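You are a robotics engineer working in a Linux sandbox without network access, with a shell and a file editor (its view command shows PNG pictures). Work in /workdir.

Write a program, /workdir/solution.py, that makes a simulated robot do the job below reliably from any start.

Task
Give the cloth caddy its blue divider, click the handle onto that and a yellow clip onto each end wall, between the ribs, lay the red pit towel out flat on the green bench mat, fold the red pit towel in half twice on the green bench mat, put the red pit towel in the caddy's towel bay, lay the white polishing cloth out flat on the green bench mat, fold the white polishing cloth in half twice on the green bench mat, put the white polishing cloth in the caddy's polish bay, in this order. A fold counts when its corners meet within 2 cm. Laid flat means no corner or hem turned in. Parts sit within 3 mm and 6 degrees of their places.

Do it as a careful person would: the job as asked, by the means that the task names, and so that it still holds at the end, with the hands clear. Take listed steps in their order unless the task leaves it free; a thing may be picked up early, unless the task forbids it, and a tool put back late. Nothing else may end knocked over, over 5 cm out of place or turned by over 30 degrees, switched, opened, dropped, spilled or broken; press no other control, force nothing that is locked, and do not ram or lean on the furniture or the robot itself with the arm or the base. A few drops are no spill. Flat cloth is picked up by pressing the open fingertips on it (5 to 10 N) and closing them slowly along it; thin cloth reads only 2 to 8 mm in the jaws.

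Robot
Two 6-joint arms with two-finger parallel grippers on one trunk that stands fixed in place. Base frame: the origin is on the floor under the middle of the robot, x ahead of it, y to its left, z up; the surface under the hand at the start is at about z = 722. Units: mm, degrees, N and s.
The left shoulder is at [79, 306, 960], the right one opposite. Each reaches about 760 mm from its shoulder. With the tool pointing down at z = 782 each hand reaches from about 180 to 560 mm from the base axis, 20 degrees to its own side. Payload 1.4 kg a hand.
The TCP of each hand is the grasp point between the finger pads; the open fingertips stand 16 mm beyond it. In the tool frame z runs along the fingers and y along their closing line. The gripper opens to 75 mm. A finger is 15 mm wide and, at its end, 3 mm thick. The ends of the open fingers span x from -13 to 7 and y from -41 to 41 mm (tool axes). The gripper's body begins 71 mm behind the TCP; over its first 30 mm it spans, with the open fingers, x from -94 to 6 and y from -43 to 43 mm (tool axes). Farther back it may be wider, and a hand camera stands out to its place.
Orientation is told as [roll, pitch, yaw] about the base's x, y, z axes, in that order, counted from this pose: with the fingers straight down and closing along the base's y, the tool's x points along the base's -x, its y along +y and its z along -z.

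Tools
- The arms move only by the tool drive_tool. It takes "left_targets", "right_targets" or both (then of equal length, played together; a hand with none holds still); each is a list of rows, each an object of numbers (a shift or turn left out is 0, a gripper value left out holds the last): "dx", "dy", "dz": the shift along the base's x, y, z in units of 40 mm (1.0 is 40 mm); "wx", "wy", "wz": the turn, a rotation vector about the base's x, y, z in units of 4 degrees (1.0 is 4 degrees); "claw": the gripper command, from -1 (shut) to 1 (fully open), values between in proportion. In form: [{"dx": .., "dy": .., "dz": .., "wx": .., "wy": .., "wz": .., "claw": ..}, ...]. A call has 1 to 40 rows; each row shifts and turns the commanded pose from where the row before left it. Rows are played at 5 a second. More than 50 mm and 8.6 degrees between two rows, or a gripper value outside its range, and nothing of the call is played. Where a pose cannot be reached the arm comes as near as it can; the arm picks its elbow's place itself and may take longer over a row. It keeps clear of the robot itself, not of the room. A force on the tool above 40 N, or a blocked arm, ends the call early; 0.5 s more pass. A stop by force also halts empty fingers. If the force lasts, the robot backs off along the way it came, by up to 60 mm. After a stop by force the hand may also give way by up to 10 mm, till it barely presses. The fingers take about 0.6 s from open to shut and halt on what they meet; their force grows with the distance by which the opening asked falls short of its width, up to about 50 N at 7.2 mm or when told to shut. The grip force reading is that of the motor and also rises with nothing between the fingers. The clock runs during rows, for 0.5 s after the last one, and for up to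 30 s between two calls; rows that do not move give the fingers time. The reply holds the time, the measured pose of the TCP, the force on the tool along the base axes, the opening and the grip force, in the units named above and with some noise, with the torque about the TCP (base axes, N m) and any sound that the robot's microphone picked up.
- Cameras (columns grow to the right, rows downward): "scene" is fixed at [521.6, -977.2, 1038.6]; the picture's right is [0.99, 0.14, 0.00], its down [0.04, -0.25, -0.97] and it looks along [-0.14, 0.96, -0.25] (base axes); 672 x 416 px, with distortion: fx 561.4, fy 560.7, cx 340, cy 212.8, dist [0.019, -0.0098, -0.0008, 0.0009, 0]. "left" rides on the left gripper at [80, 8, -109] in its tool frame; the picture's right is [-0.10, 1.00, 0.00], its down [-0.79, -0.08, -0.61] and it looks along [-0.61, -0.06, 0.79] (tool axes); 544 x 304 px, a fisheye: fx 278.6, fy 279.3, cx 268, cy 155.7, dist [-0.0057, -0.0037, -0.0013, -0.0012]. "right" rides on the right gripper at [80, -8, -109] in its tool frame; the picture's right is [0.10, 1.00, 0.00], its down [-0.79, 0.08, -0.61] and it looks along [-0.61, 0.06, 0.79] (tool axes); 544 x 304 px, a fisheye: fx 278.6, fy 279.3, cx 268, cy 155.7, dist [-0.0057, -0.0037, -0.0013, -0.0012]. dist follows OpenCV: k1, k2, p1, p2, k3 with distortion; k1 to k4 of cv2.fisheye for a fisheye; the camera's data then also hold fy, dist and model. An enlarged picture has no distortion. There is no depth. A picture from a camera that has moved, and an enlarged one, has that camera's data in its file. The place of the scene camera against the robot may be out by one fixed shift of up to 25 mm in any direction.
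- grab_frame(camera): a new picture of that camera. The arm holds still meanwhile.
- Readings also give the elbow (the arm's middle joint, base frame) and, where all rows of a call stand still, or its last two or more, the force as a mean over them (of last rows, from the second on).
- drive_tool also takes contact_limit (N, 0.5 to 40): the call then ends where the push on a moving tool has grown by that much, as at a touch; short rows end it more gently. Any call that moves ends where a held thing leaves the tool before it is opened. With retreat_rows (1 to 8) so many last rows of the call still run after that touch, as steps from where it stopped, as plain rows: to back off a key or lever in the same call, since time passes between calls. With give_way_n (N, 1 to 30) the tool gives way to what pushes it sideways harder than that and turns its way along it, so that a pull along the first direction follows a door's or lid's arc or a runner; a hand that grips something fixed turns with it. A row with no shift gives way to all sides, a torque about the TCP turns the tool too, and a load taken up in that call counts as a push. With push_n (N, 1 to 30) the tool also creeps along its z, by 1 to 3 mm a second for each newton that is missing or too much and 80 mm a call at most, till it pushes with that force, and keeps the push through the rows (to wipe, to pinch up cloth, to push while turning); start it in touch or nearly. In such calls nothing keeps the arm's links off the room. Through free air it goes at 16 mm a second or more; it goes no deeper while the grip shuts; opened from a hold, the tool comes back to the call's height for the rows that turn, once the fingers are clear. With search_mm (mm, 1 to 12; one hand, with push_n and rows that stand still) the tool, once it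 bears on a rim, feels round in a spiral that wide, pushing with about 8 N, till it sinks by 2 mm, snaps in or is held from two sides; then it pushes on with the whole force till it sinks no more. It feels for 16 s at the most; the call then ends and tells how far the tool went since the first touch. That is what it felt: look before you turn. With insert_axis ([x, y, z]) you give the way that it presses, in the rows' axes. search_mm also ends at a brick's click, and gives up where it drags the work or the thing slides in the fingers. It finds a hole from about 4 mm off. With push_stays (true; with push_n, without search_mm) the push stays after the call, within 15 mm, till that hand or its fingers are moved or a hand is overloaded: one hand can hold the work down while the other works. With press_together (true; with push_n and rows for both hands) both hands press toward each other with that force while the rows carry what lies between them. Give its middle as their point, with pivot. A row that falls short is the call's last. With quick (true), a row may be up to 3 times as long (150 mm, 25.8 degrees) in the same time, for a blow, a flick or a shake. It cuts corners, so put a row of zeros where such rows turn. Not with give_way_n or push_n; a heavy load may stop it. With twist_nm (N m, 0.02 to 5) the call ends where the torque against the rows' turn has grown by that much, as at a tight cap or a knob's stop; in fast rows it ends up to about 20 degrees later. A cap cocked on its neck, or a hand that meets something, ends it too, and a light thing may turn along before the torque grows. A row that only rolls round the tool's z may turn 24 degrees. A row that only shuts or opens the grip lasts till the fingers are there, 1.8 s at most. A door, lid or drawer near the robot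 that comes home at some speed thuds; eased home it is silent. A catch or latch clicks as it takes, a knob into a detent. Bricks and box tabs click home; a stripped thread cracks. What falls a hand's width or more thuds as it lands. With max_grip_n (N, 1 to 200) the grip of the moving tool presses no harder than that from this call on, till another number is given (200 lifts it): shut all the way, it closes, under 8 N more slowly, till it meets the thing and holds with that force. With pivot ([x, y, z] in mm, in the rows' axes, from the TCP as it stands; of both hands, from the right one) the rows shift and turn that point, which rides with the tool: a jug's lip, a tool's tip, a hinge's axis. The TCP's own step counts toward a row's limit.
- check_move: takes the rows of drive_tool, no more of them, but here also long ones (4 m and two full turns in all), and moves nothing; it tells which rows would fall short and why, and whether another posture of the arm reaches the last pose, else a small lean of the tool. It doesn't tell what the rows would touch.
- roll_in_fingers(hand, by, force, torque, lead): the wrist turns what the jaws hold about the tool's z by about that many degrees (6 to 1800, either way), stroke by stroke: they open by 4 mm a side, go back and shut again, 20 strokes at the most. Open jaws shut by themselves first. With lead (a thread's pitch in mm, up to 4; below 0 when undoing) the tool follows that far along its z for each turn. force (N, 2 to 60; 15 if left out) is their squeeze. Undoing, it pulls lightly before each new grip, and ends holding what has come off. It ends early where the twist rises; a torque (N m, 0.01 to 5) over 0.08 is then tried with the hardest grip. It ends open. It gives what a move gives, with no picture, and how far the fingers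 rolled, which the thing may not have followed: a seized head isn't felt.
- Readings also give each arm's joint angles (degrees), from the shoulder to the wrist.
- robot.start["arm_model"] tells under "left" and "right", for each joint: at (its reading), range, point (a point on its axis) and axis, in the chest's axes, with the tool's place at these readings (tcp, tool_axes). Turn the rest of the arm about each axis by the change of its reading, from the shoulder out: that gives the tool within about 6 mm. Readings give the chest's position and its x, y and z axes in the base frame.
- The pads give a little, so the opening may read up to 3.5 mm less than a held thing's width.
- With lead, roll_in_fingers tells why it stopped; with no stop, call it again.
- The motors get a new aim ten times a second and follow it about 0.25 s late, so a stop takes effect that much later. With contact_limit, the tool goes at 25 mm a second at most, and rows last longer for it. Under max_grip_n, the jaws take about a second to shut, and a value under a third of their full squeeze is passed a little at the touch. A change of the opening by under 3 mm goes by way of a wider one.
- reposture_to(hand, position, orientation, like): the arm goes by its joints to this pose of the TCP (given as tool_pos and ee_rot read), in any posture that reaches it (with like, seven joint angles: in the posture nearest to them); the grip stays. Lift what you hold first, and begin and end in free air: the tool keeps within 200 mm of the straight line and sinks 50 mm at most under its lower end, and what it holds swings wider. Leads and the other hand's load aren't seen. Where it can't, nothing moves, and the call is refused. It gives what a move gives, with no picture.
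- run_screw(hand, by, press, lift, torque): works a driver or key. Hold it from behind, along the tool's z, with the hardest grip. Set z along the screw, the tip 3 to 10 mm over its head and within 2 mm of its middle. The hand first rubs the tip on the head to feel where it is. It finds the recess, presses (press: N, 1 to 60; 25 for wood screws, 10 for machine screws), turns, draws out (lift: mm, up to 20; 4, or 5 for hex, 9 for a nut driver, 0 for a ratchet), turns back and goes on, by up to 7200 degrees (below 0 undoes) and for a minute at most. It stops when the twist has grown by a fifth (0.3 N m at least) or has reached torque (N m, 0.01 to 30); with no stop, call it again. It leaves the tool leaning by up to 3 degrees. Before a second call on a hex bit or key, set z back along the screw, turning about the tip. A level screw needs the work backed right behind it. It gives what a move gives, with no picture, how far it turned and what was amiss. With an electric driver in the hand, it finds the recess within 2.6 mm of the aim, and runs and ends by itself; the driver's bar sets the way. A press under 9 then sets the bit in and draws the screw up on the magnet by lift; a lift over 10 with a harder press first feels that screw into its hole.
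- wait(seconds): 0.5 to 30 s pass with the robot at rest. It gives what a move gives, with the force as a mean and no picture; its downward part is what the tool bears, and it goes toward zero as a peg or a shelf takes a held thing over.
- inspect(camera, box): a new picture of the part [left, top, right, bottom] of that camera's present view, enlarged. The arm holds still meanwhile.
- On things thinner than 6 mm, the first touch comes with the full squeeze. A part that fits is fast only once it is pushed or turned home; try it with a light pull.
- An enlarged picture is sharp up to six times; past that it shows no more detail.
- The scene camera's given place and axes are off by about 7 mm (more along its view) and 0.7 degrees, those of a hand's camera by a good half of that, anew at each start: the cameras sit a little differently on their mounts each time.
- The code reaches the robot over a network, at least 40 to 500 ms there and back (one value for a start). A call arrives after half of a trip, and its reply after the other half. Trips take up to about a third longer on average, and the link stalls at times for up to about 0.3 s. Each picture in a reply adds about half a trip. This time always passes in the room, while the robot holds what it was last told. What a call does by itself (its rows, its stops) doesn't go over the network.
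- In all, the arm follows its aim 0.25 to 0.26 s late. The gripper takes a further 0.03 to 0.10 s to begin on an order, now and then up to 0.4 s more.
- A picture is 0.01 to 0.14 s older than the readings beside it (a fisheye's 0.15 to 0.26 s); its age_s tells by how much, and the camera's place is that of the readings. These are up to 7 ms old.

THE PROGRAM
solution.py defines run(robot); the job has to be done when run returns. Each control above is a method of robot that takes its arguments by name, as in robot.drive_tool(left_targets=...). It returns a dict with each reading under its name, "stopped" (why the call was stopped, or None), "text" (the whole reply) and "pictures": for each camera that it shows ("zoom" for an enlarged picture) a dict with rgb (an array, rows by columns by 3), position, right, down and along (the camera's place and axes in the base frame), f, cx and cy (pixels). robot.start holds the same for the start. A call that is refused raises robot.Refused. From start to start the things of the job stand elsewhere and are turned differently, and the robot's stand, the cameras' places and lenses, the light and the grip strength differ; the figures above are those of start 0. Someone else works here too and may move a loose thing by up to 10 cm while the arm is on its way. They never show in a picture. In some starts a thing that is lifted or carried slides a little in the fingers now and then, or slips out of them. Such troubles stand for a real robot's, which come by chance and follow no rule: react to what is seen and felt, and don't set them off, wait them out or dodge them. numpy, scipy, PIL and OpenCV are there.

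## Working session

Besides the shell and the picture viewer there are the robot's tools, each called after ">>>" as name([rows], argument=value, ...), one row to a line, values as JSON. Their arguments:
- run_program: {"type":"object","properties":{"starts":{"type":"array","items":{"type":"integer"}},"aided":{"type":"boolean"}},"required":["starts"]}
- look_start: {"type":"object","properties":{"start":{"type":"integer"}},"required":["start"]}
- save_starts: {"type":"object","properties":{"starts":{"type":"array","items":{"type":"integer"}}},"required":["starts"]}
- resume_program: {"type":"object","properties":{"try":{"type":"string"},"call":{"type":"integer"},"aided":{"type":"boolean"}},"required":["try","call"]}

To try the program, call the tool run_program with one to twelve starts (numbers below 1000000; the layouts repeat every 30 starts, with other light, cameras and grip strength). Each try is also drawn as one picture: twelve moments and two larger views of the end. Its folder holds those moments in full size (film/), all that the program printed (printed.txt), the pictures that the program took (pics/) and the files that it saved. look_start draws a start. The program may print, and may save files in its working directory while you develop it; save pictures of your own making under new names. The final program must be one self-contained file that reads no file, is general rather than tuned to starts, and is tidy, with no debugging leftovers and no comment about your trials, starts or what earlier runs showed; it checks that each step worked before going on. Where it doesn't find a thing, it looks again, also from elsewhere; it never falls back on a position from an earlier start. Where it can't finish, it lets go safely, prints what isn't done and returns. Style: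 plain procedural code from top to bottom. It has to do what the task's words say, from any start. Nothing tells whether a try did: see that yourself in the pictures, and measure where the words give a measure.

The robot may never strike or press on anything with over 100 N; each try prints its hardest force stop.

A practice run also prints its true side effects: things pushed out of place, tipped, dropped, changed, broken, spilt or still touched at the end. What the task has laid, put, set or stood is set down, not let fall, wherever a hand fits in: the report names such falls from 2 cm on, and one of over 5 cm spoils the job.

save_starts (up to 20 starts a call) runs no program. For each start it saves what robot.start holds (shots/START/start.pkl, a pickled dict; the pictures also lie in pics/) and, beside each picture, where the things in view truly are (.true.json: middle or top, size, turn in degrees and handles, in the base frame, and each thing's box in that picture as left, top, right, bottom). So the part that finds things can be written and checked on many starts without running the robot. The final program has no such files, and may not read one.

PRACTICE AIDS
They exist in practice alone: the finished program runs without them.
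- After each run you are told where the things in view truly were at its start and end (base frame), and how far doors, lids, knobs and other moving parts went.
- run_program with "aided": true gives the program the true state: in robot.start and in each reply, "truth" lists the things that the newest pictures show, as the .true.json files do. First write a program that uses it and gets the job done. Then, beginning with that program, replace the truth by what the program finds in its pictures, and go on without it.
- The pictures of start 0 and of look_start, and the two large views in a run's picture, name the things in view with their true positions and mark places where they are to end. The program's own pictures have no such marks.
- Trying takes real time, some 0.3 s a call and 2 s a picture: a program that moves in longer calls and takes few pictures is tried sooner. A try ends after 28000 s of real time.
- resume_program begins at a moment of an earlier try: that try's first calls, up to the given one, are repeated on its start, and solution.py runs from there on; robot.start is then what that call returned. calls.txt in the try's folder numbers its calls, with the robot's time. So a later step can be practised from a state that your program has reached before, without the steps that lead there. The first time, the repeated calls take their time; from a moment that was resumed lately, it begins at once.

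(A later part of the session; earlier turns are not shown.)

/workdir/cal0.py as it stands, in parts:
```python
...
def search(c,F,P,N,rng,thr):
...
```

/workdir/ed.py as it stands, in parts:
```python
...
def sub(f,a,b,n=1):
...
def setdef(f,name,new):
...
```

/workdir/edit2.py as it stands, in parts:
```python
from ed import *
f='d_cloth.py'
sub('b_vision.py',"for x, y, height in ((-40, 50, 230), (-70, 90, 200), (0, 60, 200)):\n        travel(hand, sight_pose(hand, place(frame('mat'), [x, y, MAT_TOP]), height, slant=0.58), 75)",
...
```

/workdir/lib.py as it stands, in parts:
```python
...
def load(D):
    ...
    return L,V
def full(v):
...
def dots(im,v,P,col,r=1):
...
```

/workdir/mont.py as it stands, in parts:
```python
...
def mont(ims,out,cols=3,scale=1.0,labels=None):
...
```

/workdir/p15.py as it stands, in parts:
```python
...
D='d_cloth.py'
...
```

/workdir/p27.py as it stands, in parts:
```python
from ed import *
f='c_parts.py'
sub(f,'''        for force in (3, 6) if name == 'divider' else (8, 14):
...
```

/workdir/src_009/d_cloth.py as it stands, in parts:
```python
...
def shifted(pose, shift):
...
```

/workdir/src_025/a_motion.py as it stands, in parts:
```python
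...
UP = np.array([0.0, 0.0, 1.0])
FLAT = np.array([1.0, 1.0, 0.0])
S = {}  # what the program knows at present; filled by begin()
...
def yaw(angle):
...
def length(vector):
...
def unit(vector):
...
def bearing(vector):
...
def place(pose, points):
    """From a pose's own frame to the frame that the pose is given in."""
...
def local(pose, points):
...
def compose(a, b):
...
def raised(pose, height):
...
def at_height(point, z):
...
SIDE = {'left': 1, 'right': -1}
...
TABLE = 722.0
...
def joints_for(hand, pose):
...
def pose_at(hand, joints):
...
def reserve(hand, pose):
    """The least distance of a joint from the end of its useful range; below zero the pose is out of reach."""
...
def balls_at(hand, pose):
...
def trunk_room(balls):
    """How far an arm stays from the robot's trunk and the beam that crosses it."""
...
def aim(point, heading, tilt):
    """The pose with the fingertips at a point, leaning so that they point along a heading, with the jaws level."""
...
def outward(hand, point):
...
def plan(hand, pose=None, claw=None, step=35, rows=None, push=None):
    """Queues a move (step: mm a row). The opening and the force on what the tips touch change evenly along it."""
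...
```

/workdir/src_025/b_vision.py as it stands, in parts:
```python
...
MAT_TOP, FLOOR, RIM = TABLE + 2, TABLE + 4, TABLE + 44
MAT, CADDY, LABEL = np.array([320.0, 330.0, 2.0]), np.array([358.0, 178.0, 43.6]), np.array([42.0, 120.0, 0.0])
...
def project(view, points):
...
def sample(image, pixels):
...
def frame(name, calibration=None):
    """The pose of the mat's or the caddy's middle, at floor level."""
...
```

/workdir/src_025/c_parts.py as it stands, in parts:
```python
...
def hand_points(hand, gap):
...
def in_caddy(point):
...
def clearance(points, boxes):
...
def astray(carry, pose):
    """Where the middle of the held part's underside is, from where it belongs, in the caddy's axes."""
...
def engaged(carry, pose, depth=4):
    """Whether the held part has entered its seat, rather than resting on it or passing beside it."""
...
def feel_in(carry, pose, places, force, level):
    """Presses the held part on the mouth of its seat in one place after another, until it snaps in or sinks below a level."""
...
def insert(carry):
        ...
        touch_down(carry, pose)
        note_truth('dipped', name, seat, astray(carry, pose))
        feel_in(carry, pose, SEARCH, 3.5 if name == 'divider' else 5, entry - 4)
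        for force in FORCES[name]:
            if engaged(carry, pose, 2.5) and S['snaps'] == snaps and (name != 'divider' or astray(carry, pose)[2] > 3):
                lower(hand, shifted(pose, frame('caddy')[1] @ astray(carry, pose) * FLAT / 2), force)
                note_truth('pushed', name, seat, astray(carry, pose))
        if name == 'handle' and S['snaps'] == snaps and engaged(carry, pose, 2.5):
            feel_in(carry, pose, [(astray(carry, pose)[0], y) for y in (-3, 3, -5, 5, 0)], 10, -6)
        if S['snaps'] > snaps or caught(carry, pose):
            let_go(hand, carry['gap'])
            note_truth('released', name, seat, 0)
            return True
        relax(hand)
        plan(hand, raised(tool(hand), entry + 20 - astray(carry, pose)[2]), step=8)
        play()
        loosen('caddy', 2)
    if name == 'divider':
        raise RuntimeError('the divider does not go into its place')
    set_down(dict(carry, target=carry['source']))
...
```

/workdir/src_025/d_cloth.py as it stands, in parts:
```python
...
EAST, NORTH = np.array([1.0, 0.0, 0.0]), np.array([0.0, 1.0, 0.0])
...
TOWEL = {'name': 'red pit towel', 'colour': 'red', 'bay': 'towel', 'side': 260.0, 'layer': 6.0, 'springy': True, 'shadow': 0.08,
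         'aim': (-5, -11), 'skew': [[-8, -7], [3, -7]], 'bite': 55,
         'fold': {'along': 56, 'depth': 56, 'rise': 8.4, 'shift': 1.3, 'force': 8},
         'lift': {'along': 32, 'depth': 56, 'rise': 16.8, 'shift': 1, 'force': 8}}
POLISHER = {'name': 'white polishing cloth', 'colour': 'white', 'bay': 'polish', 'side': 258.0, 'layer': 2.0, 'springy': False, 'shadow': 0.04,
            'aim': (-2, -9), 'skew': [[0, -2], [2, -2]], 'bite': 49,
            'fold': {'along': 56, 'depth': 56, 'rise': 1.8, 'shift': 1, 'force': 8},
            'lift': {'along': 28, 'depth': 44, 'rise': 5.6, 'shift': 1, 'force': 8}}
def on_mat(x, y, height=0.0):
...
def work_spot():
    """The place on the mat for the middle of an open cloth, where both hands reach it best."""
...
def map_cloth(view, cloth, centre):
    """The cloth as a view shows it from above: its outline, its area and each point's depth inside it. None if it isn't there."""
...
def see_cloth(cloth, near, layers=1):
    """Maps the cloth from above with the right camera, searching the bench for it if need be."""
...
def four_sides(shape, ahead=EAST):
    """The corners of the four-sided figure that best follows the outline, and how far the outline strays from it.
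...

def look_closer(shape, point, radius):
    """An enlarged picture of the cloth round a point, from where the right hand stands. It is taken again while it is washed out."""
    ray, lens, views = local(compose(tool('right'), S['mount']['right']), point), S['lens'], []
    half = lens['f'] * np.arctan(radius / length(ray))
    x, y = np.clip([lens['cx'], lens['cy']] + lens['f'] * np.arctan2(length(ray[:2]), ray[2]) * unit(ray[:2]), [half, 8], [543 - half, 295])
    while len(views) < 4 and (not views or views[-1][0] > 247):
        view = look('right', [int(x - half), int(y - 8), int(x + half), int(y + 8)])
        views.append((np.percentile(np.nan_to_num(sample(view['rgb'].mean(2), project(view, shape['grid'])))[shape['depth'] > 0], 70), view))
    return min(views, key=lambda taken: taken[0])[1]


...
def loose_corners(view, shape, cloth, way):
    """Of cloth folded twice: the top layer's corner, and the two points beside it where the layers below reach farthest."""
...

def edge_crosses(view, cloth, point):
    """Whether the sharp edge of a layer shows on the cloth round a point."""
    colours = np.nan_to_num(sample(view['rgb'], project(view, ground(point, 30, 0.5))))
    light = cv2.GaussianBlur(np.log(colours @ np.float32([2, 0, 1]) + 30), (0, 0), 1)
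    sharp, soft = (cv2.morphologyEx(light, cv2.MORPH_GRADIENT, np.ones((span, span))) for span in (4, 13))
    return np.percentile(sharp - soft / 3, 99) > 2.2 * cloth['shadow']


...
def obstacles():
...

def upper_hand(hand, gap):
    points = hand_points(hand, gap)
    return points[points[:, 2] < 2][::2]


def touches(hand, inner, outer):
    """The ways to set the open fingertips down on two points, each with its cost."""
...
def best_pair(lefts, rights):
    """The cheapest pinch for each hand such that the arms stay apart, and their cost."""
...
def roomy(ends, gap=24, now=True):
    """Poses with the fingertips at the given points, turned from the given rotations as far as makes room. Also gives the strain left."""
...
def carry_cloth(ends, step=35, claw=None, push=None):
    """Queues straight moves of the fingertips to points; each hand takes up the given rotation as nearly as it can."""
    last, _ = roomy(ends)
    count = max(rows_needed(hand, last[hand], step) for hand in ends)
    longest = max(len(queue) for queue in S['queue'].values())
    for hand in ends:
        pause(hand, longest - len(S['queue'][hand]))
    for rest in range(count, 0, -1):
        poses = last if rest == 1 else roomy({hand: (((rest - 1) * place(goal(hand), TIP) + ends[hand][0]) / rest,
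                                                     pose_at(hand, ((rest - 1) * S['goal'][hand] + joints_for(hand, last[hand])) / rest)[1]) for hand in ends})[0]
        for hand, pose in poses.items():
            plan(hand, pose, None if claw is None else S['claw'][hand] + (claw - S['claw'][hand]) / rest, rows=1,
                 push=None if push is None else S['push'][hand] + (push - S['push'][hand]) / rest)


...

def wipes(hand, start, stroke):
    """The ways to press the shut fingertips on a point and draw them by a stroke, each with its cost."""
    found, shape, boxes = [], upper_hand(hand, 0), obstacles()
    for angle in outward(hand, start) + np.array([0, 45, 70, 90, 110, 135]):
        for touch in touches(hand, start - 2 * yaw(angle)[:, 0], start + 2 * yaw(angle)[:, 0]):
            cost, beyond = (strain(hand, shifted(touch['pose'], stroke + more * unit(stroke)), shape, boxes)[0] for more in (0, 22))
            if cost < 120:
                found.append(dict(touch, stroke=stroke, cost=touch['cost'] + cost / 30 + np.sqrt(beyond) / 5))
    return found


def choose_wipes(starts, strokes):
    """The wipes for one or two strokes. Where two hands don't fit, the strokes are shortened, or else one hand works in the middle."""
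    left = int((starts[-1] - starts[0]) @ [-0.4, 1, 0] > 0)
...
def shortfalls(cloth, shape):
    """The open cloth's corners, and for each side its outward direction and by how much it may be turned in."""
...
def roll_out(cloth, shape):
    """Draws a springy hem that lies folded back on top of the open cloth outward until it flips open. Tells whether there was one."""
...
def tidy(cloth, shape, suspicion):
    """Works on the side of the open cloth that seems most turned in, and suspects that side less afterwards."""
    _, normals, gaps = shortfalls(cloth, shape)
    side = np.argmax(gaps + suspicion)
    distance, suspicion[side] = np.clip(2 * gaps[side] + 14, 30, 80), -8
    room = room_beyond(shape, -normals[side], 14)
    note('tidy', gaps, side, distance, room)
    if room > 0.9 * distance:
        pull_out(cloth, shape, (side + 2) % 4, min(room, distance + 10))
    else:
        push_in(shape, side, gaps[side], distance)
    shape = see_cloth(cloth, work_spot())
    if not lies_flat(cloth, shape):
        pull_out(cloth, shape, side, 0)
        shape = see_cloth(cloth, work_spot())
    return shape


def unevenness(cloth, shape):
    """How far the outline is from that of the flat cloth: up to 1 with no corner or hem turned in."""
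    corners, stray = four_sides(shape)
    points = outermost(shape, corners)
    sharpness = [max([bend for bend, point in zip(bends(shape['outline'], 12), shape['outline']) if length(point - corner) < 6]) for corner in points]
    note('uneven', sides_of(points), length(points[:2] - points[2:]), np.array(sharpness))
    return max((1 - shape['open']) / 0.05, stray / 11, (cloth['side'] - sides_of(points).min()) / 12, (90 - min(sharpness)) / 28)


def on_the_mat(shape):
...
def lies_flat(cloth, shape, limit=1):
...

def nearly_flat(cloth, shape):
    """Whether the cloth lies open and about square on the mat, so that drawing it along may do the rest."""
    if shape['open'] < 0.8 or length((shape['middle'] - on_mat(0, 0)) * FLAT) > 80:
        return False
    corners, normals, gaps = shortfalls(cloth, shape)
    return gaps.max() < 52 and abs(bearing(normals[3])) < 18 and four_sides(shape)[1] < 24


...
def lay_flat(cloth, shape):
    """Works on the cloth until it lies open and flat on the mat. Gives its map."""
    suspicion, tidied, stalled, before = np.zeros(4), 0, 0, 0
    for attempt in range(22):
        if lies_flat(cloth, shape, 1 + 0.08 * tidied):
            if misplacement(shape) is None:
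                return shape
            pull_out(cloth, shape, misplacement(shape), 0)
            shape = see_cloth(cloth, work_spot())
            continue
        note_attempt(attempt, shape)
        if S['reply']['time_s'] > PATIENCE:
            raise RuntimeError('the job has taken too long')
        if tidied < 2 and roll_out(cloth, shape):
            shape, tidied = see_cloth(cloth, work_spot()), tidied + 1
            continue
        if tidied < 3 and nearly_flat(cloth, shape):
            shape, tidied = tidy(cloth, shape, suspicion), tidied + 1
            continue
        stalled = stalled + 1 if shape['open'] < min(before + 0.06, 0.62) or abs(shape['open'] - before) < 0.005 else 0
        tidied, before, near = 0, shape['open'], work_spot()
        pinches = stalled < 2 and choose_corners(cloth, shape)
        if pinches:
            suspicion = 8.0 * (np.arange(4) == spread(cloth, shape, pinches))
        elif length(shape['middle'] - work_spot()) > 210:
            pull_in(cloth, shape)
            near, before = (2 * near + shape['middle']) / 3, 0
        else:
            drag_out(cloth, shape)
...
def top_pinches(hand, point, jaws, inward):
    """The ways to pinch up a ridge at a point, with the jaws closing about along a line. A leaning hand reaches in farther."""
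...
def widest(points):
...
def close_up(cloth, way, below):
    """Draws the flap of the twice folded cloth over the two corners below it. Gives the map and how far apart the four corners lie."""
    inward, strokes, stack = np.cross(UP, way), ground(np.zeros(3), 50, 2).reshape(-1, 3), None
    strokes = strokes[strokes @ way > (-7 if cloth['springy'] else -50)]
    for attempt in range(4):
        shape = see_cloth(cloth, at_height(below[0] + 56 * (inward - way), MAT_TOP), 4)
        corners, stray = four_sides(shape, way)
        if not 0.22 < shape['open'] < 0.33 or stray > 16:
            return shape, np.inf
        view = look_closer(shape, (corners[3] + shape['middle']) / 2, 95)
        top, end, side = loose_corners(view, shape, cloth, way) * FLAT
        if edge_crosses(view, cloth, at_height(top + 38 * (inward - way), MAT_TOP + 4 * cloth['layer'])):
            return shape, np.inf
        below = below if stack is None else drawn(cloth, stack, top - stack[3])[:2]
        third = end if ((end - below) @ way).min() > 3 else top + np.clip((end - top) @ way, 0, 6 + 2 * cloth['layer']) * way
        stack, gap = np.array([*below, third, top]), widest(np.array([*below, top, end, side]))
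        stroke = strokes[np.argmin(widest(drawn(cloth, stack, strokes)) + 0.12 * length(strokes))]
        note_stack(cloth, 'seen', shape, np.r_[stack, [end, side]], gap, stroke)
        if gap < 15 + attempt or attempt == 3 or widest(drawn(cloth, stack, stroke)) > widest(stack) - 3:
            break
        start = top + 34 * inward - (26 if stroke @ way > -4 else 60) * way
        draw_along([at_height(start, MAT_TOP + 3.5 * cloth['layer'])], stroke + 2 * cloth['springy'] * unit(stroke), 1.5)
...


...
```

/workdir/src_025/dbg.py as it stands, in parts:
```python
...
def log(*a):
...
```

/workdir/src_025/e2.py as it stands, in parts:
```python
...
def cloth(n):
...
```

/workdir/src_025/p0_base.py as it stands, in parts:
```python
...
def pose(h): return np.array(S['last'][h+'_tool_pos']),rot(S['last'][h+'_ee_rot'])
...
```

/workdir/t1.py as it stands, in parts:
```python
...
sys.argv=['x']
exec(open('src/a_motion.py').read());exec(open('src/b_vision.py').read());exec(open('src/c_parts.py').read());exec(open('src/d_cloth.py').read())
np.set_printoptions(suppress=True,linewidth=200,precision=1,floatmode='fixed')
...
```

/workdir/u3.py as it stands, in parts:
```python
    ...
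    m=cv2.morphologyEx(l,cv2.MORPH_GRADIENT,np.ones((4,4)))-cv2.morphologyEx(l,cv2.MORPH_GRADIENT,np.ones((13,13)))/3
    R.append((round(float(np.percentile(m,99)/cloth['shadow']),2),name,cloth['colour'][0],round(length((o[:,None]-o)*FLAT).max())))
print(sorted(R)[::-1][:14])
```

```bash
cd /workdir && cat ed.py | head -20; python3 - <<'E'
from ed import *
import re
d='d_cloth.py'
s=open('src/'+d).read()
s=re.sub(r'def roll_out\(.*?\n\n\n','',s,flags=re.S)
open('src/'+d,'w').write(s)
sub(d,'''        if tidied < 2 and roll_out(cloth, shape):
            shape, tidied = see_cloth(cloth, work_spot()), tidied + 1
            continue
''','')
setdef(d,'strain','''def camera_room(hand, pose):
    """How far the hand's camera stays from a slope that rises to the handle. Under that it could hook the divider out."""
    x, y, z = local(frame('caddy'), place(compose(pose, S['mount'][hand]), [0, 0, -15]))
    return 0.8 * (z - FLOOR - 72 + 0.8 * np.hypot(max(-x - 10, 0), max(abs(y) - 41, 0))) - 15


def strain(hand, pose, shape, boxes):
    """A cost that grows as a pose nears the arm's limits, the robot's trunk or a thing on the bench. Also gives the arm's balls."""
    balls, points = balls_at(hand, pose), place(pose, shape)
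    room = min(clearance(points, boxes), camera_room(hand, pose)) if points[:, 2].min() < TABLE + 95 else 99
    return max(0, 3 - reserve(hand, pose)) ** 2 + max(0, 14 - trunk_room(balls)) ** 2 + 4 * max(0, 7 - room) ** 2, balls
''')
setdef(d,'upper_hand','''def upper_hand(hand, gap):
    points = hand_points(hand, gap)
    return np.vstack([points[points[:, 2] < 2][::2], points[points[:, 0] > 60]])
''')
sub(d,'''            plan(hand, pose, None if claw is None else''','''            pose = raised(pose, max(0, -4 - camera_room(hand, pose)))
            plan(hand, pose, None if claw is None else''')
setdef(d,'wipes','''def wipes(hand, start, stroke):
    """The ways to press the shut fingertips on a point and draw them by a stroke, each with its cost. A stroke ends short of the caddy."""
    found, shape, boxes = [], upper_hand(hand, 0), obstacles()
    if not in_caddy(start):
        toward = frame('caddy')[1][:, 1]
        stroke = stroke - np.clip(local(frame('caddy'), start + stroke)[1] + CADDY[1] / 2 + 30, 0, max(0, stroke @ toward)) * toward
    for angle in outward(hand, start) + np.array([0, 45, 70, 90, 110, 135]):
        for touch in touches(hand, start - 2 * yaw(angle)[:, 0], start + 2 * yaw(angle)[:, 0]):
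            cost, beyond = (strain(hand, shifted(touch['pose'], stroke + more * unit(stroke)), shape, boxes)[0] for more in (0, 22))
            if cost < 120:
                found.append(dict(touch, stroke=stroke, cost=touch['cost'] + cost / 30 + np.sqrt(beyond) / 5))
    return found
''')
sub(d,'''def unevenness(cloth, shape):
    """How far the outline is from that of the flat cloth: up to 1 with no corner or hem turned in."""''','''def unevenness(cloth, shape, blunt):
    """How far the outline is from that of the flat cloth: up to 1 with no corner or hem turned in. Blunt: by how much a corner may be."""''')
sub(d,'(90 - min(sharpness)) / 28)','(90 - min(sharpness)) / blunt)')
setdef(d,'lies_flat','''def lies_flat(cloth, shape, efforts=0):
    """Whether the cloth lies flat on the mat. What outlasts many efforts is taken for a lasting kink, so the test eases with them."""
    return shape['open'] > 0.9 and on_the_mat(shape) and unevenness(cloth, shape, min(28 + 5 * efforts, 50)) < min(1 + 0.06 * efforts, 1.3)
''')
setdef(d,'nearly_flat','''def nearly_flat(cloth, shape):
    """Whether the cloth lies open and about square on the mat, so that drawing it along may do the rest."""
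    if shape['open'] < 0.7 or length((shape['middle'] - on_mat(0, 0)) * FLAT) > 80:
        return False
    corners, normals, gaps = shortfalls(cloth, shape)
    return gaps.max() < 62 and abs(bearing(normals[3])) < 18 and four_sides(shape)[1] < 24
''')
sub(d,'''    suspicion, tidied, stalled, before = np.zeros(4), 0, 0, 0
    for attempt in range(22):
        if lies_flat(cloth, shape, 1 + 0.08 * tidied):''','''    suspicion, tidied, efforts, stalled, before = np.zeros(4), 0, 0, 0, 0
    for attempt in range(26):
        if lies_flat(cloth, shape, efforts):''')
sub(d,'''        if tidied < 3 and nearly_flat(cloth, shape):
            shape, tidied = tidy(cloth, shape, suspicion), tidied + 1
            continue
        stalled = stalled + 1 if shape['open'] < min(before + 0.06, 0.62) or abs(shape['open'] - before) < 0.005 else 0
''','''        if tidied < 3 + (shape['open'] > 0.95) and nearly_flat(cloth, shape):
            shape, tidied, efforts = tidy(cloth, shape, suspicion), tidied + 1, efforts + 1
            continue
        stalled = stalled + (1 if shape['open'] < 0.62 else 0.7) if shape['open'] < min(before + 0.06, 0.85) else 0
''')
c='c_parts.py'
sub(c,'''            feel_in(carry, pose, [(astray(carry, pose)[0], y) for y in (-3, 3, -5, 5, 0)], 10, -6)
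''','''            feel_in(carry, pose, [(astray(carry, pose)[0], y) for y in (-3, 3, -5, 5, 0)], 10, -6)
        if name == 'clip' and S['snaps'] == snaps and engaged(carry, pose, 2.5) and astray(carry, pose)[2] > 5:  # an end rests on a rib
            feel_in(carry, pose, [(astray(carry, pose)[0], y) for y in (0, 2.5, -2.5)], 8, astray(carry, pose)[2] - 3.5)
''')
E
cat > t71.py <<'E'
from lib import *
note_tips=lambda c,ts:[t.update(id=0) for t in ts]
import time
for s in (269,205,150,181):
    L,Vs=load(f'runs/025_start{s}');k={269:286,205:226,150:170,181:60}[s];e=L[k];S['reply']=e[2];S['command']=dict(e[3]);S['calibration']=e[7];S['queue']={h:[] for h in SIDE}
    w=work_spot();print(s,frame('caddy')[0],w)
    for x0,dx in ((60,50),(90,30),(40,90)):
        ch=choose_wipes(np.array([w+[x0,-115,0],w+[x0,115,0]]),np.array([[dx,0,0.]]*2))
        print('  wipe',x0,dx,[(t['hand'],t['stroke'][0],round(t['cost'],1),t['pose'][1][:,2].round(1),round(camera_room(t['hand'],shifted(t['pose'],t['stroke'])))) for t in ch])
    for x in (60,100,120):
        p=w+[x,120,0];f=[t for a in (0,30,60,90,120,150) for t in touches('left',p-23*yaw(a)[:,0],p+23*yaw(a)[:,0])]
        print('  pinch',x,len(f),sorted(round(t['cost'],1) for t in f)[:3])
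    for tilt,head in ((45,-90),(45,-40),(0,-90),(30,-120)):
      out=[]
      for x in (70,100,125):
        ends={'left':(w+[x,115,20],aim(w,head,tilt)[1]),'right':(w+[x,-115,20],aim(w,0,20)[1])}
        P,c=roomy(ends);out.append((round(c),round(camera_room('left',P['left'])),round(reserve('left',P['left'])),P['left'][1][:,2].round(1)))
      print('  lay',tilt,head,*out)
n=0
for d in sorted(glob.glob('runs/025_start*')):
    L,Vs=load(d);o=[]
    for v in Vs:
        if 'cloth' in v and .68<v['cloth']['truth']['lies_open']<.86 and 'tidy>see' not in v['who']:
            S['calibration']=v['cal'];ol=v['cloth']['outline'];sh={'outline':ol,'middle':ol.mean(0),'open':cv2.contourArea(np.float32(ol[:,:2]))/258**2}
            if sh['open']<.8 or shortfalls(v['cloth'],sh)[2].max()>52: o.append('%d:%d:%d%s'%(v['call'],100*sh['open'],shortfalls(v['cloth'],sh)[2].max(),'*'*int(nearly_flat(v['cloth'],sh))))
    print(d[-3:],*o)
E
python3 t71.py | sed 's/np.float64//g; s/array//g'
```

```text
import re
def sub(f,a,b,n=1):
    s=open('/workdir/src/'+f).read();assert s.count(a)>=1,(f,a);assert n==0 or s.count(a)==n,(f,a,s.count(a));open('/workdir/src/'+f,'w').write(s.replace(a,b))
def setdef(f,name,new):
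    s=open('/workdir/src/'+f).read();m=re.search(r'^def '+name+r'\(.*?\n\n\n',s,re.S|re.M);assert m,name
    open('/workdir/src/'+f,'w').write(s[:m.start()]+(new.strip('\n')+'\n\n\n' if new.strip() else '')+s[m.end():])
269 [509.0  46.0   0.0] [ 460.5 -212.8  724.0]
  wipe 60 50 [('left', (50.0), (5.0), ([ 0.8,  0.1, -0.6]), 28), ('right', (50.0), (0.7), ([ 0.2, -0.3, -0.9]), 157)]
  wipe 90 30 [('left', (30.0), (11.7), ([ 0.8,  0.1, -0.6]), 27), ('right', (30.0), (0.7), ([ 0.3, -0.1, -0.9]), 189)]
  wipe 40 90 [('left', (90.0), (11.8), ([ 0.8,  0.0, -0.6]), 19), ('right', (90.0), (1.0), ([ 0.5, -0.2, -0.9]), 170)]
  pinch 60 5 [1.2, (2.0), (2.9)]
  pinch 100 2 [(3.2), (3.4)]
  pinch 120 1 [(4.5)]
  lay 45 -90 (0, 8, 4, ([ 0.2, -0.4, -0.9])) (975, 9, -28, ([ 0.1, -0.4, -0.9])) (975, 11, -28, ([ 0.1, -0.4, -0.9]))
  lay 45 -40 (0, 24, 33, ([ 0.5, -0.5, -0.7])) (0, 11, 17, ([ 0.5, -0.4, -0.7])) (7, 11, 0, ([ 0.6, -0.3, -0.7]))
  lay 0 -90 (0, 22, 7, ([ 0.4, -0.3, -0.9])) (0, 8, 9, ([ 0.5, -0.4, -0.8])) (5, 6, 5, ([ 0.5, -0.4, -0.8]))
  lay 30 -120 (0, 11, 3, ([ 0.0, -0.5, -0.9])) (0, 9, 8, ([ 0.2, -0.5, -0.8])) (49, 4, 4, ([ 0.2, -0.6, -0.8]))
205 [462.1  -7.0   0.0] [ 418.0 -267.0  724.0]
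  wipe 60 50 [('left', (50.0), (9.3), ([ 0.8, -0.0, -0.6]), 17), ('right', (50.0), (0.0), ([ 0.0,  0.0, -1.0]), 195)]
  wipe 90 30 [('left', (16.5), (10.6), ([ 0.8, -0.0, -0.6]), 22), ('right', (16.5), (0.0), ([ 0.0,  0.0, -1.0]), 194)]
  wipe 40 90 [('left', (67.5), (5.5), ([ 0.8, -0.1, -0.6]), 16), ('right', (67.5), (0.0), ([ 0.0,  0.0, -1.0]), 195)]
  pinch 60 2 [(2.1), (2.7)]
  pinch 100 0 []
  pinch 120 0 []
  lay 45 -90 (0, 8, 3, ([ 0.3, -0.5, -0.9])) (975, 8, -28, ([ 0.1, -0.5, -0.9])) (975, 9, -28, ([ 0.1, -0.5, -0.9]))
  lay 45 -40 (0, 33, 15, ([ 0.5, -0.4, -0.8])) (2, 14, 1, ([ 0.5, -0.4, -0.8])) (237, 2, -9, ([ 0.6, -0.3, -0.7]))
  lay 0 -90 (0, 10, 6, ([ 0.4, -0.4, -0.8])) (0, 8, 2, ([ 0.4, -0.4, -0.8])) (50, 3, 2, ([ 0.4, -0.5, -0.8]))
  lay 30 -120 (2, 6, 7, ([ 0.1, -0.5, -0.8])) (140, 5, 5, ([ 0.2, -0.6, -0.8])) (151, 1, 7, ([ 0.2, -0.6, -0.8]))
150 [460.6  95.9   0.0] [ 418.0 -165.5  724.0]
  wipe 60 50 [('left', (50.0), (1.3), ([ 0.6,  0.1, -0.8]), 52), ('right', (50.0), (0.0), ([ 0.0,  0.0, -1.0]), 196)]
  wipe 90 30 [('left', (30.0), (1.5), ([ 0.7,  0.1, -0.7]), 44), ('right', (30.0), (0.0), ([ 0.0,  0.0, -1.0]), 196)]
  wipe 40 90 [('left', (90.0), (1.5), ([ 0.7,  0.0, -0.7]), 36), ('right', (90.0), (0.0), ([ 0.0,  0.0, -1.0]), 196)]
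  pinch 60 18 [0.7, 0.7, (0.8)]
  pinch 100 7 [1.0, 1.2, 1.3]
  pinch 120 6 [1.2, 1.3, (1.5)]
  lay 45 -90 (2, 12, 2, ([ 0.0, -0.4, -0.9])) (28, 4, 4, ([ 0.1, -0.5, -0.9])) (0, 8, 8, ([ 0.2, -0.5, -0.9]))
  lay 45 -40 (0, 33, 47, ([ 0.5, -0.4, -0.8])) (0, 13, 38, ([ 0.5, -0.4, -0.8])) (0, 10, 19, ([ 0.5, -0.2, -0.8]))
  lay 0 -90 (0, 34, 9, ([ 0.2, -0.2, -1.0])) (0, 27, 12, ([ 0.3, -0.2, -0.9])) (0, 23, 7, ([ 0.4, -0.3, -0.9]))
  lay 30 -120 (0, 10, 11, ([-0.1, -0.5, -0.9])) (17, 5, 5, ([-0.0, -0.5, -0.9])) (0, 11, 4, ([ 0.1, -0.5, -0.9]))
181 [408.9  44.4   0.0] [ 408.9 -216.4  724.0]
  wipe 60 50 [('left', (50.0), (1.6), ([ 0.7,  0.0, -0.7]), 15), ('right', (50.0), (0.0), ([ 0.0,  0.0, -1.0]), 195)]
  wipe 90 30 [('left', (30.0), (2.6), ([ 0.8,  0.0, -0.6]), 8), ('right', (30.0), (0.0), ([ 0.0,  0.0, -1.0]), 195)]
  wipe 40 90 [('left', (90.0), (7.4), ([ 0.7, -0.0, -0.7]), 9), ('right', (90.0), (0.0), ([ 0.0,  0.0, -1.0]), 195)]
  pinch 60 7 [1.0, 1.2, (1.3)]
  pinch 100 4 [(1.3), (1.6), (2.0)]
  pinch 120 3 [(1.6), (2.6), (2.8)]
  lay 45 -90 (16, 5, 2, ([ 0.1, -0.5, -0.9])) (14, 5, 4, ([ 0.2, -0.5, -0.9])) (17, 5, 8, ([ 0.3, -0.5, -0.8]))
  lay 45 -40 (0, 10, 30, ([ 0.5, -0.3, -0.8])) (0, 10, 4, ([ 0.5, -0.2, -0.8])) (178, 6, -5, ([ 0.5, -0.3, -0.8]))
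  lay 0 -90 (0, 25, 6, ([ 0.3, -0.3, -0.9])) (0, 17, 9, ([ 0.4, -0.3, -0.9])) (0, 13, 5, ([ 0.4, -0.4, -0.8]))
  lay 30 -120 (2, 6, 13, ([-0.0, -0.5, -0.8])) (0, 11, 6, ([ 0.0, -0.5, -0.9])) (10, 5, 18, ([ 0.2, -0.6, -0.8]))
150
181 173:73:73 237:73:58* 244:74:56* 251:76:49* 258:77:53* 265:75:51* 272:76:54* 279:75:52* 286:73:56* 293:73:54* 300:74:54* 307:74:53* 314:74:59* 321:73:62 335:71:67
187
191 157:78:43 273:69:83 333:77:54*
198 204:71:150
205 172:75:99 196:75:72 203:81:52* 210:78:53* 258:75:96 265:73:99 273:73:100 296:85:53*
209 200:73:109
213 147:83:64
227
230
232 149:71:57* 158:74:48* 166:75:55* 174:74:55* 204:66:74 212:62:112 230:72:49 239:68:44 248:70:54
269 360:79:40
```

```bash
cd /workdir && python3 - <<'E'
from ed import *
d='d_cloth.py'
sub(d,"return 0.8 * (z - FLOOR - 72 + 0.8 * np.hypot(max(-x - 10, 0), max(abs(y) - 41, 0))) - 15","return z - FLOOR - 89 + np.hypot(max(-x - 18, 0), max(abs(y) - 47, 0))")
sub(d,'''    return max(0, 3 - reserve(hand, pose)) ** 2 + max(0, 14''','''    spare = reserve(hand, pose)
    if spare < -20:
        spare -= length(pose_at(hand, joints_for(hand, pose))[0] - pose[0])
    return max(0, 3 - spare) ** 2 + max(0, 14''')
E
cat > t72.py <<'E'
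from lib import *
cr=camera_room
for s in ('025_start269','025_start205','025_start150','025_start181','025_start191','025_start187','025_start227'):
    L,Vs=load(f'runs/{s}');k=[i for i,e in enumerate(L) if 'spread' in e[4]][0];e=L[k];S['reply']=e[2];S['command']=dict(e[3]);S['calibration']=e[7];S['queue']={h:[] for h in SIDE}
    w=work_spot();print(s,frame('caddy')[0],w)
    for camera_room in (lambda *a:99,cr):
        o=[]
        for x,y in ((0,0),(25,-20),(-25,-20),(25,15)):
            o.append(round(best_pair(*[top_pinches(h,w+[x-5,y+SIDE[h]*120,3],EAST,-SIDE[h]*NORTH) for h in SIDE])[0],1))
        q=[]
        for x in (60,100,120):
            p=w+[x,120,0];f=[t for a in range(0,180,15) for t in touches('left',p-23*yaw(a)[:,0],p+23*yaw(a)[:,0])];q.append((len(f),round(min([t['cost'] for t in f]+[99]),1)))
        r=[]
        for tilt,head in ((45,-90),(45,-40),(30,-120)):
            for x in (70,125):
                P,c=roomy({'left':(w+[x,115,20],aim(w,head,tilt)[1]),'right':(w+[x,-115,20],aim(w,0,20)[1])});r.append((round(c),round(reserve('left',P['left']))))
        print('  fold',*o,'corner',*q,'lay',*r)
E
python3 t72.py | sed 's/np.float64//g; s/array//g; s/, /,/g'
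```

```text
025_start269 [509.1  46.1   0.0] [ 460.9 -212.7  724.0]
  fold 0.7 1.7 0.7 3.4 corner (10,1.2) (2,(3.2)) (1,(4.5)) lay (0,10) (48,5) (0,33) (1,2) (0,3) (1,2)
  fold 0.7 1.7 0.7 3.4 corner (10,1.2) (2,(3.2)) (1,(4.5)) lay (0,10) (48,5) (0,33) (1,2) (0,3) (1,2)
025_start205 [462.0  -7.0   0.0] [ 417.9 -267.1  724.0]
  fold 1.0 3.9 1.0 inf corner (3,(2.1)) (0,99) (0,99) lay (72,4) (113,-3) (0,15) (172,1) (1,6) (152,7)
  fold 1.0 3.9 1.0 inf corner (3,(2.1)) (0,99) (0,99) lay (72,4) (113,-3) (0,15) (172,1) (1,6) (152,7)
025_start150 [460.6  95.9   0.0] [ 418.0 -165.5  724.0]
  fold 0.4 0.8 0.4 0.4 corner (35,0.7) (16,1.0) (13,(1.0)) lay (0,10) (0,8) (0,47) (0,29) (0,5) (0,5)
  fold 0.4 0.8 0.4 0.4 corner (35,0.7) (16,1.0) (13,(1.0)) lay (0,10) (0,8) (0,47) (0,29) (0,5) (0,5)
025_start181 [408.9  44.4   0.0] [ 408.9 -216.4  724.0]
  fold 0.7 1.5 0.7 0.7 corner (17,1.0) (8,(1.3)) (5,(1.6)) lay (1,2) (1,16) (0,30) (0,10) (0,13) (2,19)
  fold 0.7 1.5 0.7 0.7 corner (17,1.0) (8,(1.3)) (5,(1.6)) lay (1,2) (1,16) (0,30) (0,10) (0,13) (2,19)
025_start191 [457.9  42.7   0.0] [ 418.0 -216.5  724.0]
  fold 0.7 2.3 0.7 0.7 corner (14,1.0) (7,(1.8)) (3,(2.7)) lay (0,9) (0,6) (0,42) (1,10) (0,11) (0,7)
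  fold 0.7 2.3 0.7 0.7 corner (14,1.0) (7,(1.8)) (3,(2.7)) lay (0,9) (0,6) (0,42) (1,10) (0,11) (0,7)
025_start187 [408.8  92.5   0.0] [ 408.6 -168.6  724.0]
  fold 0.4 0.7 0.4 0.4 corner (33,0.7) (18,1.0) (11,1.2) lay (0,13) (13,22) (2,48) (4,30) (0,5) (5,29)
  fold 0.4 0.7 0.4 0.4 corner (33,0.7) (18,1.0) (11,1.2) lay (0,13) (13,22) (2,48) (4,30) (0,5) (5,29)
025_start227 [510.1  91.7   0.0] [ 461.1 -168.4  724.0]
  fold 0.4 1.0 0.4 0.7 corner (22,1.0) (11,1.2) (7,(1.5)) lay (0,4) (30,6) (0,45) (0,10) (0,5) (0,10)
  fold 0.4 1.0 0.4 0.7 corner (22,1.0) (11,1.2) (7,(1.5)) lay (0,4) (30,6) (0,45) (0,10) (0,5) (0,10)
```

```bash
cd /workdir; grep -h "END sim" runs/025_start*/log.txt; python3 - <<'E'
from lib import *
L,Vs=load('runs/025_start150')
for n in('drive_tool','inspect'): print(n,sum(e[0]==n for e in L),sum(e[5] for e in L if e[0]==n))
t=0;D={}
for e in L:
    if 'time_s' in e[2]:
        k=[x for x in e[4].split('>') if x in('mount','spread','tidy','pull_in','drag_out','first_fold','square_up','fold_over','close_up','stow','see_cloth','survey')];k='>'.join(k);D.setdefault(k,[0,0]);D[k][0]+=e[2]['time_s']-t;D[k][1]+=e[5];t=e[2]['time_s']
print({k:np.round(v).tolist() for k,v in D.items()})
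E
```

```text
521 END sim 1343.2 real 2796.55 cpu 40.71
342 END sim 1129.4 real 2545.92 cpu 36.0
477 END sim 1297.1 real 2889.23 cpu 42.37
491 END sim 1359.3 real 2860.81 cpu 45.85
553 END sim 1235.8 real 2556.52 cpu 56.18
632 END sim 1521.0 real 3193.93 cpu 61.29
448 END sim 1266.7 real 2708.72 cpu 38.23
268 END sim 720.4 real 1725.88 cpu 30.03
435 END sim 1216.4 real 2887.6 cpu 40.54
498 END sim 1380.0 real 2768.46 cpu 47.74
349 END sim 1027.5 real 2684.05 cpu 36.13
650 END sim 1503.4 real 2987.28 cpu 52.39
drive_tool 412 2569.6627938747406
inspect 109 189.3358633518219
{'survey': [50.0, 61.0], '': [42.0, 49.0], 'mount': [199.0, 257.0], 'see_cloth': [87.0, 83.0], 'pull_in': [38.0, 88.0], 'spread': [300.0, 824.0], 'first_fold': [125.0, 273.0], 'square_up>see_cloth': [42.0, 35.0], 'square_up': [51.0, 76.0], 'fold_over': [103.0, 229.0], 'close_up>see_cloth': [21.0, 17.0], 'drag_out': [54.0, 167.0], 'stow': [50.0, 143.0], 'tidy': [119.0, 204.0], 'tidy>see_cloth': [51.0, 45.0], 'close_up': [11.0, 18.0]}
```

```bash
cd /workdir && grep -n -A22 "^def look(" src/b_vision.py; grep -n -A16 "^def sight_pose" src/b_vision.py; grep -n "^AHEAD\|^BELOW\|^WIDE\|^FINGERS" src/b_vision.py; grep -n -A22 "^def tint" src/b_vision.py; cat > u11.py <<'E'
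from lib import *
ims=[];names=[]
for b in sys.argv[2:]:
  for d in sorted(glob.glob(f'runs/{b}_start*')):
    L,Vs=load(d)
    for v in Vs:
        if 'bay' in v:
            im=cv2.imread(v['file'])
            for p,col in zip(v['bay'][2],[(255,0,0),(0,255,0),(0,255,255),(255,0,255)]): dots(im,v,p,col,2)
            ims.append(im);names.append(d[5:8]+':'+d[-3:]+':%d'%v['call'])
n=int(sys.argv[1]);mont(ims[-12:],'v/a.png',n,min(.8,2.7/n),names[-12:])
E
python3 u11.py 4 024 025
```

```text
47:def look(hand, box=AHEAD):
48-    """Takes an undistorted picture with a hand's camera."""
49-    if S['queue'][hand]:
50-        pause(hand, 1)
51-    play()
52-    renew_commands()
53-    picture = S['robot'].inspect(camera=hand, box=box)['pictures']['zoom']
54-    view = {'hand': hand, 'rgb': np.asarray(picture['rgb'], np.float32), 'f': picture['f'],
55-            'centre': np.array([picture['cx'], picture['cy']]) - 0.4, 'read': reading(hand)}
56-    view['camera'] = camera_pose(view, errors_of(hand))
57-    view['tool'] = true_pose(hand, view['read'], errors_of(hand))
58-    view['hidden'] = cover(view, place(view['tool'], box_corners([100, 130, 40], [-42, 0, -82])))
59-    for side in (-1, 1):
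60-        view['hidden'] |= cover(view, place(view['tool'], finger_points(opening(hand), side, 1.2)))
61-    return view
62-
63-
64-def blanked(view, boxes):
65-    """A copy of a view in which what some boxes cover counts as hidden."""
66-    hidden = view['hidden'].copy()
67-    for pose, size in boxes:
68-        corners = place(pose, box_corners(size + 3))
69-        if local(view['camera'], corners)[:, 2].min() > 10:
369:def sight_pose(hand, point, height, spin=0, least_tilt=0, slant=0.2):
370-    """A pose whose camera, at a height over a point, sees it at a slant to the fingers' direction (the tips are at 0.58)."""
371-    poses = []
372-    for tilt in range(least_tilt, 62, 2):
373-        rotation = yaw(outward(hand, point)) @ turn([0, -tilt, 0]) @ yaw(spin) @ DOWN
374-        sight = rotation @ [-slant, 0, 1]
375-        poses.append((point + sight * height / min(sight[2], -0.3) - rotation @ S['mount'][hand][0], rotation))
376-        if reserve(hand, poses[-1]) > 4:
377-            return poses[-1]
378-    return max(poses, key=lambda pose: reserve(hand, pose))
379-
380-
381-def calibrate_on(hand, name, stances, refind):
382-    """Looks at the mat or the caddy in each stance (height, spin, tilt), until the model fits what the camera sees."""
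383-    fitted = 0
384-    for stance in stances + [(340, 25, 0), (340, -25, 0)]:
385-        travel(hand, sight_pose(hand, at_height(frame(name)[0], TABLE), *stance))
3:WIDE, AHEAD, BELOW, FINGERS = [60, 0, 484, 200], [90, 0, 454, 200], [90, 0, 454, 60], [170, 60, 370, 260]
85:def tint(view, name):
86-    """A picture that is above zero on things of one colour, with NaN where the hand is in the way."""
87-    red, green, blue = view['rgb'].transpose(2, 0, 1)
88-    light = (red + green + blue) / 3 + 10
89-    around = cv2.blur(light, (61, 61))
90-    mat = (green > 1.2 * red + 8) & (green > blue)
91-    value = {'green': lambda: np.minimum(green - red - 0.15 * light, green - blue) / around,
92-             'not green': lambda: np.minimum(0.2 - (green - red) / light, 0.2),
93-             'not mat': lambda: 0.55 - np.minimum(share_of_mat(green, mat), share_of_mat(green - red, mat)),
94-             'grey': lambda: 1.5 * (0.12 * light - green + blue) / around,
95-             'plain grey': lambda: np.minimum(0.12 - (green - blue) / light, 0.5 - (blue - red) / light),
96-             'dark': lambda: 0.6 - 0.8 * light / around,
97-             'black': lambda: np.log(60 / light),
98-             'wood': lambda: np.minimum(red - green, green - blue - 0.18 * light) / around,
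99-             'yellow': lambda: np.minimum(np.minimum(green - 0.4 * red - 0.6 * blue - 0.27 * light, 2 * red - 1.7 * green) / light, 0.2),
100-             'blue': lambda: np.minimum(np.minimum(green - red - 0.4 * light, 2 * blue - 1.9 * green) / light, 0.25),
101-             'red': lambda: (red - 1.5 * green + 0.5 * blue - 0.3 * light) / around,
102-             'white': lambda: np.min([paler((green - red) / light, green > blue), paler((red - blue) / light, green > 0.7 * red), light / 70 - 1], 0)}[name]()
103-    value[view['hidden']] = np.nan
104-    return value
105-
106-
107-def sample(image, pixels):
```

View /workdir/v/a.png

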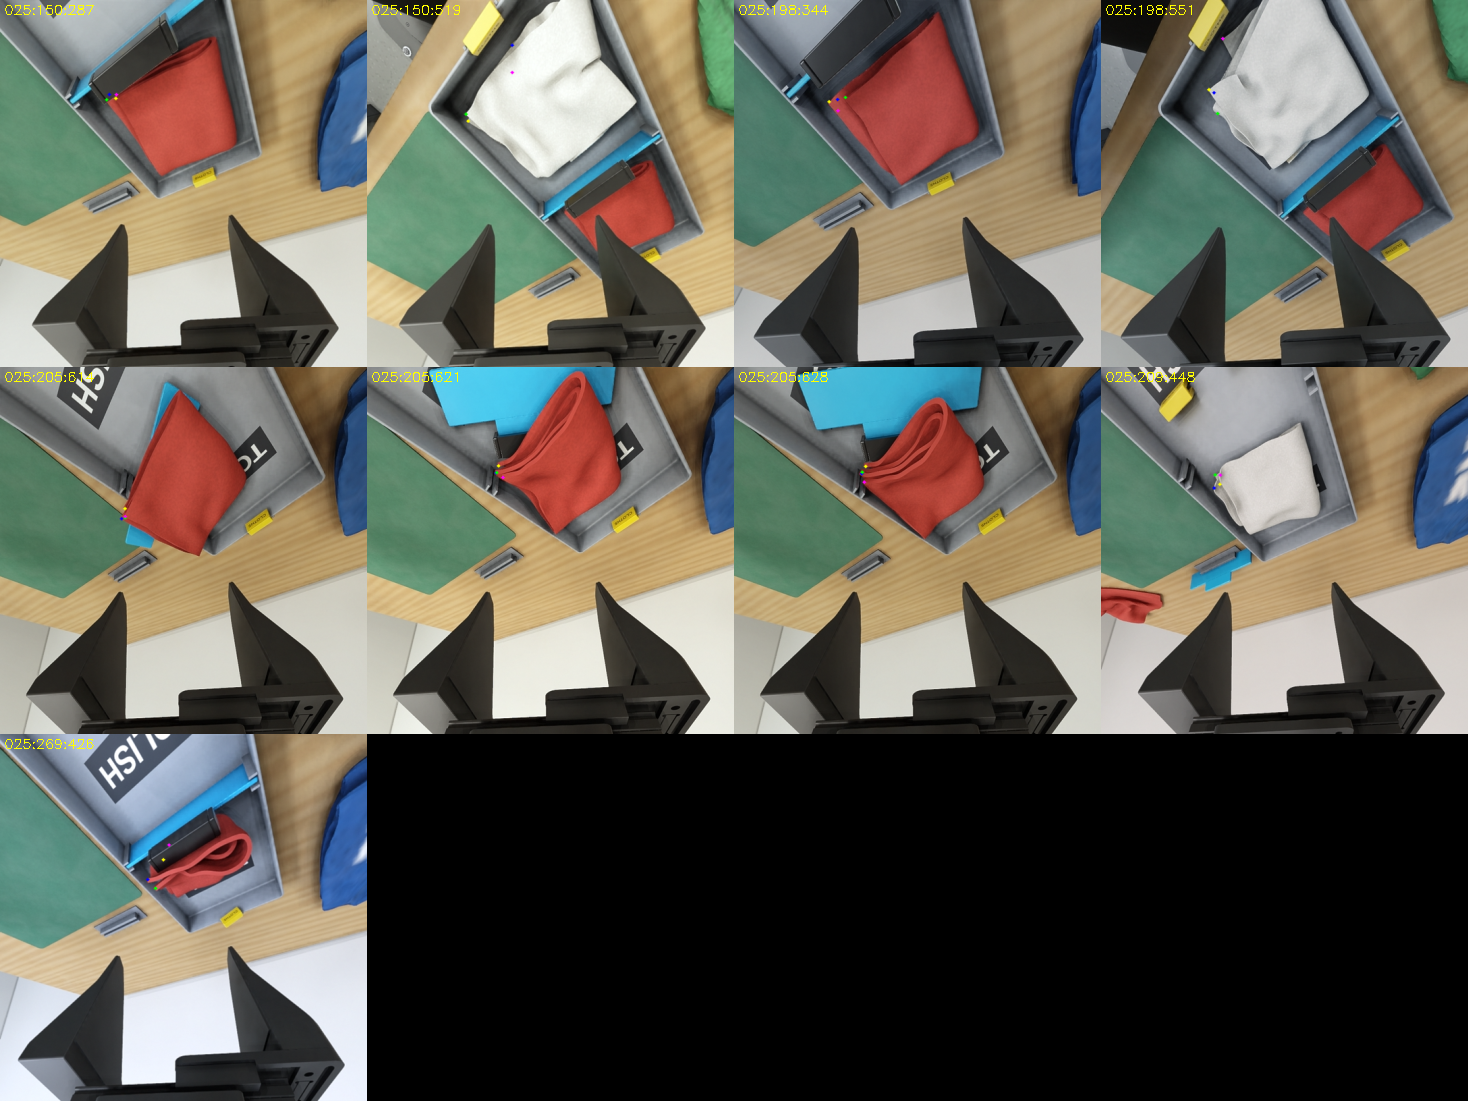

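```bash
cd /workdir && python3 - <<'E'
from ed import *
d='d_cloth.py'
setdef(d,'edge_crosses','''def edge_crosses(view, cloth, corner, way):
    """Whether the sharp edge of a layer shows on folded cloth within its top corner, away from where it was pinched."""
    behind, inward = np.mgrid[8:86:0.5, 8:68:0.5]
    grid = at_height(corner, MAT_TOP + 4 * cloth['layer']) + inward[..., None] * np.cross(UP, way) - behind[..., None] * way
    light = cv2.GaussianBlur(np.log(np.nan_to_num(sample(view['rgb'], project(view, grid))) @ np.float32([2, 0, 1]) + 30), (0, 0), 1)
    sharp, soft = (cv2.morphologyEx(light, cv2.MORPH_GRADIENT, np.ones((span, span))) for span in (4, 13))
    return np.percentile((sharp - soft / 3)[behind > np.clip(inward, 14, 36)], 99) > 2.2 * cloth['shadow']
''')
sub(d,"edge_crosses(view, cloth, at_height(top + 38 * (inward - way), MAT_TOP + 4 * cloth['layer']))","edge_crosses(view, cloth, top, way)")
E
cat > t73.py <<'E'
import lib
from lib import *
import inspect as I
src=open('src/d_cloth.py').read();import re
f=re.search(r'def edge_crosses.*?\n\n\n',src,re.S)[0].replace("> 2.2 * cloth['shadow']","/cloth['shadow']");exec(f,lib.__dict__)
for d in sorted(glob.glob('runs/02[45]_start*')):
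    L,Vs=load(d);o=[]
    for i,v in enumerate(Vs):
        if 'cloth' in v and 'close_up' in v['who']:
            j=i
            while j+1<len(Vs) and 'look_closer' in Vs[j+1]['who']: j+=1
            if j==i: continue
            cl=TOWEL if v['cloth']['colour']=='red' else POLISHER;w=full(v);way=-frame('mat')[1][:,1]
            sh=map_cloth(w,cl,at_height(v['cloth']['outline'].mean(0),MAT_TOP+1+2*cl['layer']));z=full(Vs[j]);top,end,side=loose_corners(z,sh,cl,way)*FLAT
            c=v['cloth']['own']*FLAT;o.append('%s%d:g%d=%.1f'%(cl['colour'][0],Vs[j]['call'],widest(c),lib.edge_crosses(z,cl,top,way)))
    print(d[5:8],d[-3:],*o)
E
python3 t73.py
```

```text
024 243
024 246
024 247
024 251
024 257
024 269
024 270
024 278
024 280
024 292
025 150 r206:g23=0.2 r279:g15=0.2 w402:g24=0.3 w410:g23=0.3 w511:g14=0.3
025 181 w148:g12=0.3
025 187 w135:g22=0.3 w145:g8=0.0 w229:g25=0.3 w236:g12=0.3 w416:g27=0.4
025 191 w115:g28=0.3 w122:g17=0.3 w216:g20=0.3 w224:g12=0.3
025 198 r257:g24=0.2 r328:g23=0.2 r336:g20=0.2 w445:g24=0.3 w453:g25=0.3 w534:g24=0.3 w543:g13=0.3
025 205 r371:g28=0.2 r378:g26=0.2 r497:g24=0.2 r606:g11=0.2
025 209 w124:g21=0.3 w132:g35=0.3 w143:g28=0.3 w151:g33=0.3 w265:g20=0.3 w273:g14=0.3 w424:g22=0.3 w432:g17=0.3
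025 213
025 227 w129:g36=0.5 w332:g19=0.3
025 230 w139:g7=0.3 w293:g132=2.3 w490:g61=34.9 w498:g51=0.4
025 232 w115:g51=1.7
025 269 r344:g19=0.3 r418:g19=0.2 w509:g14=0.3 w587:g4=0.4
```

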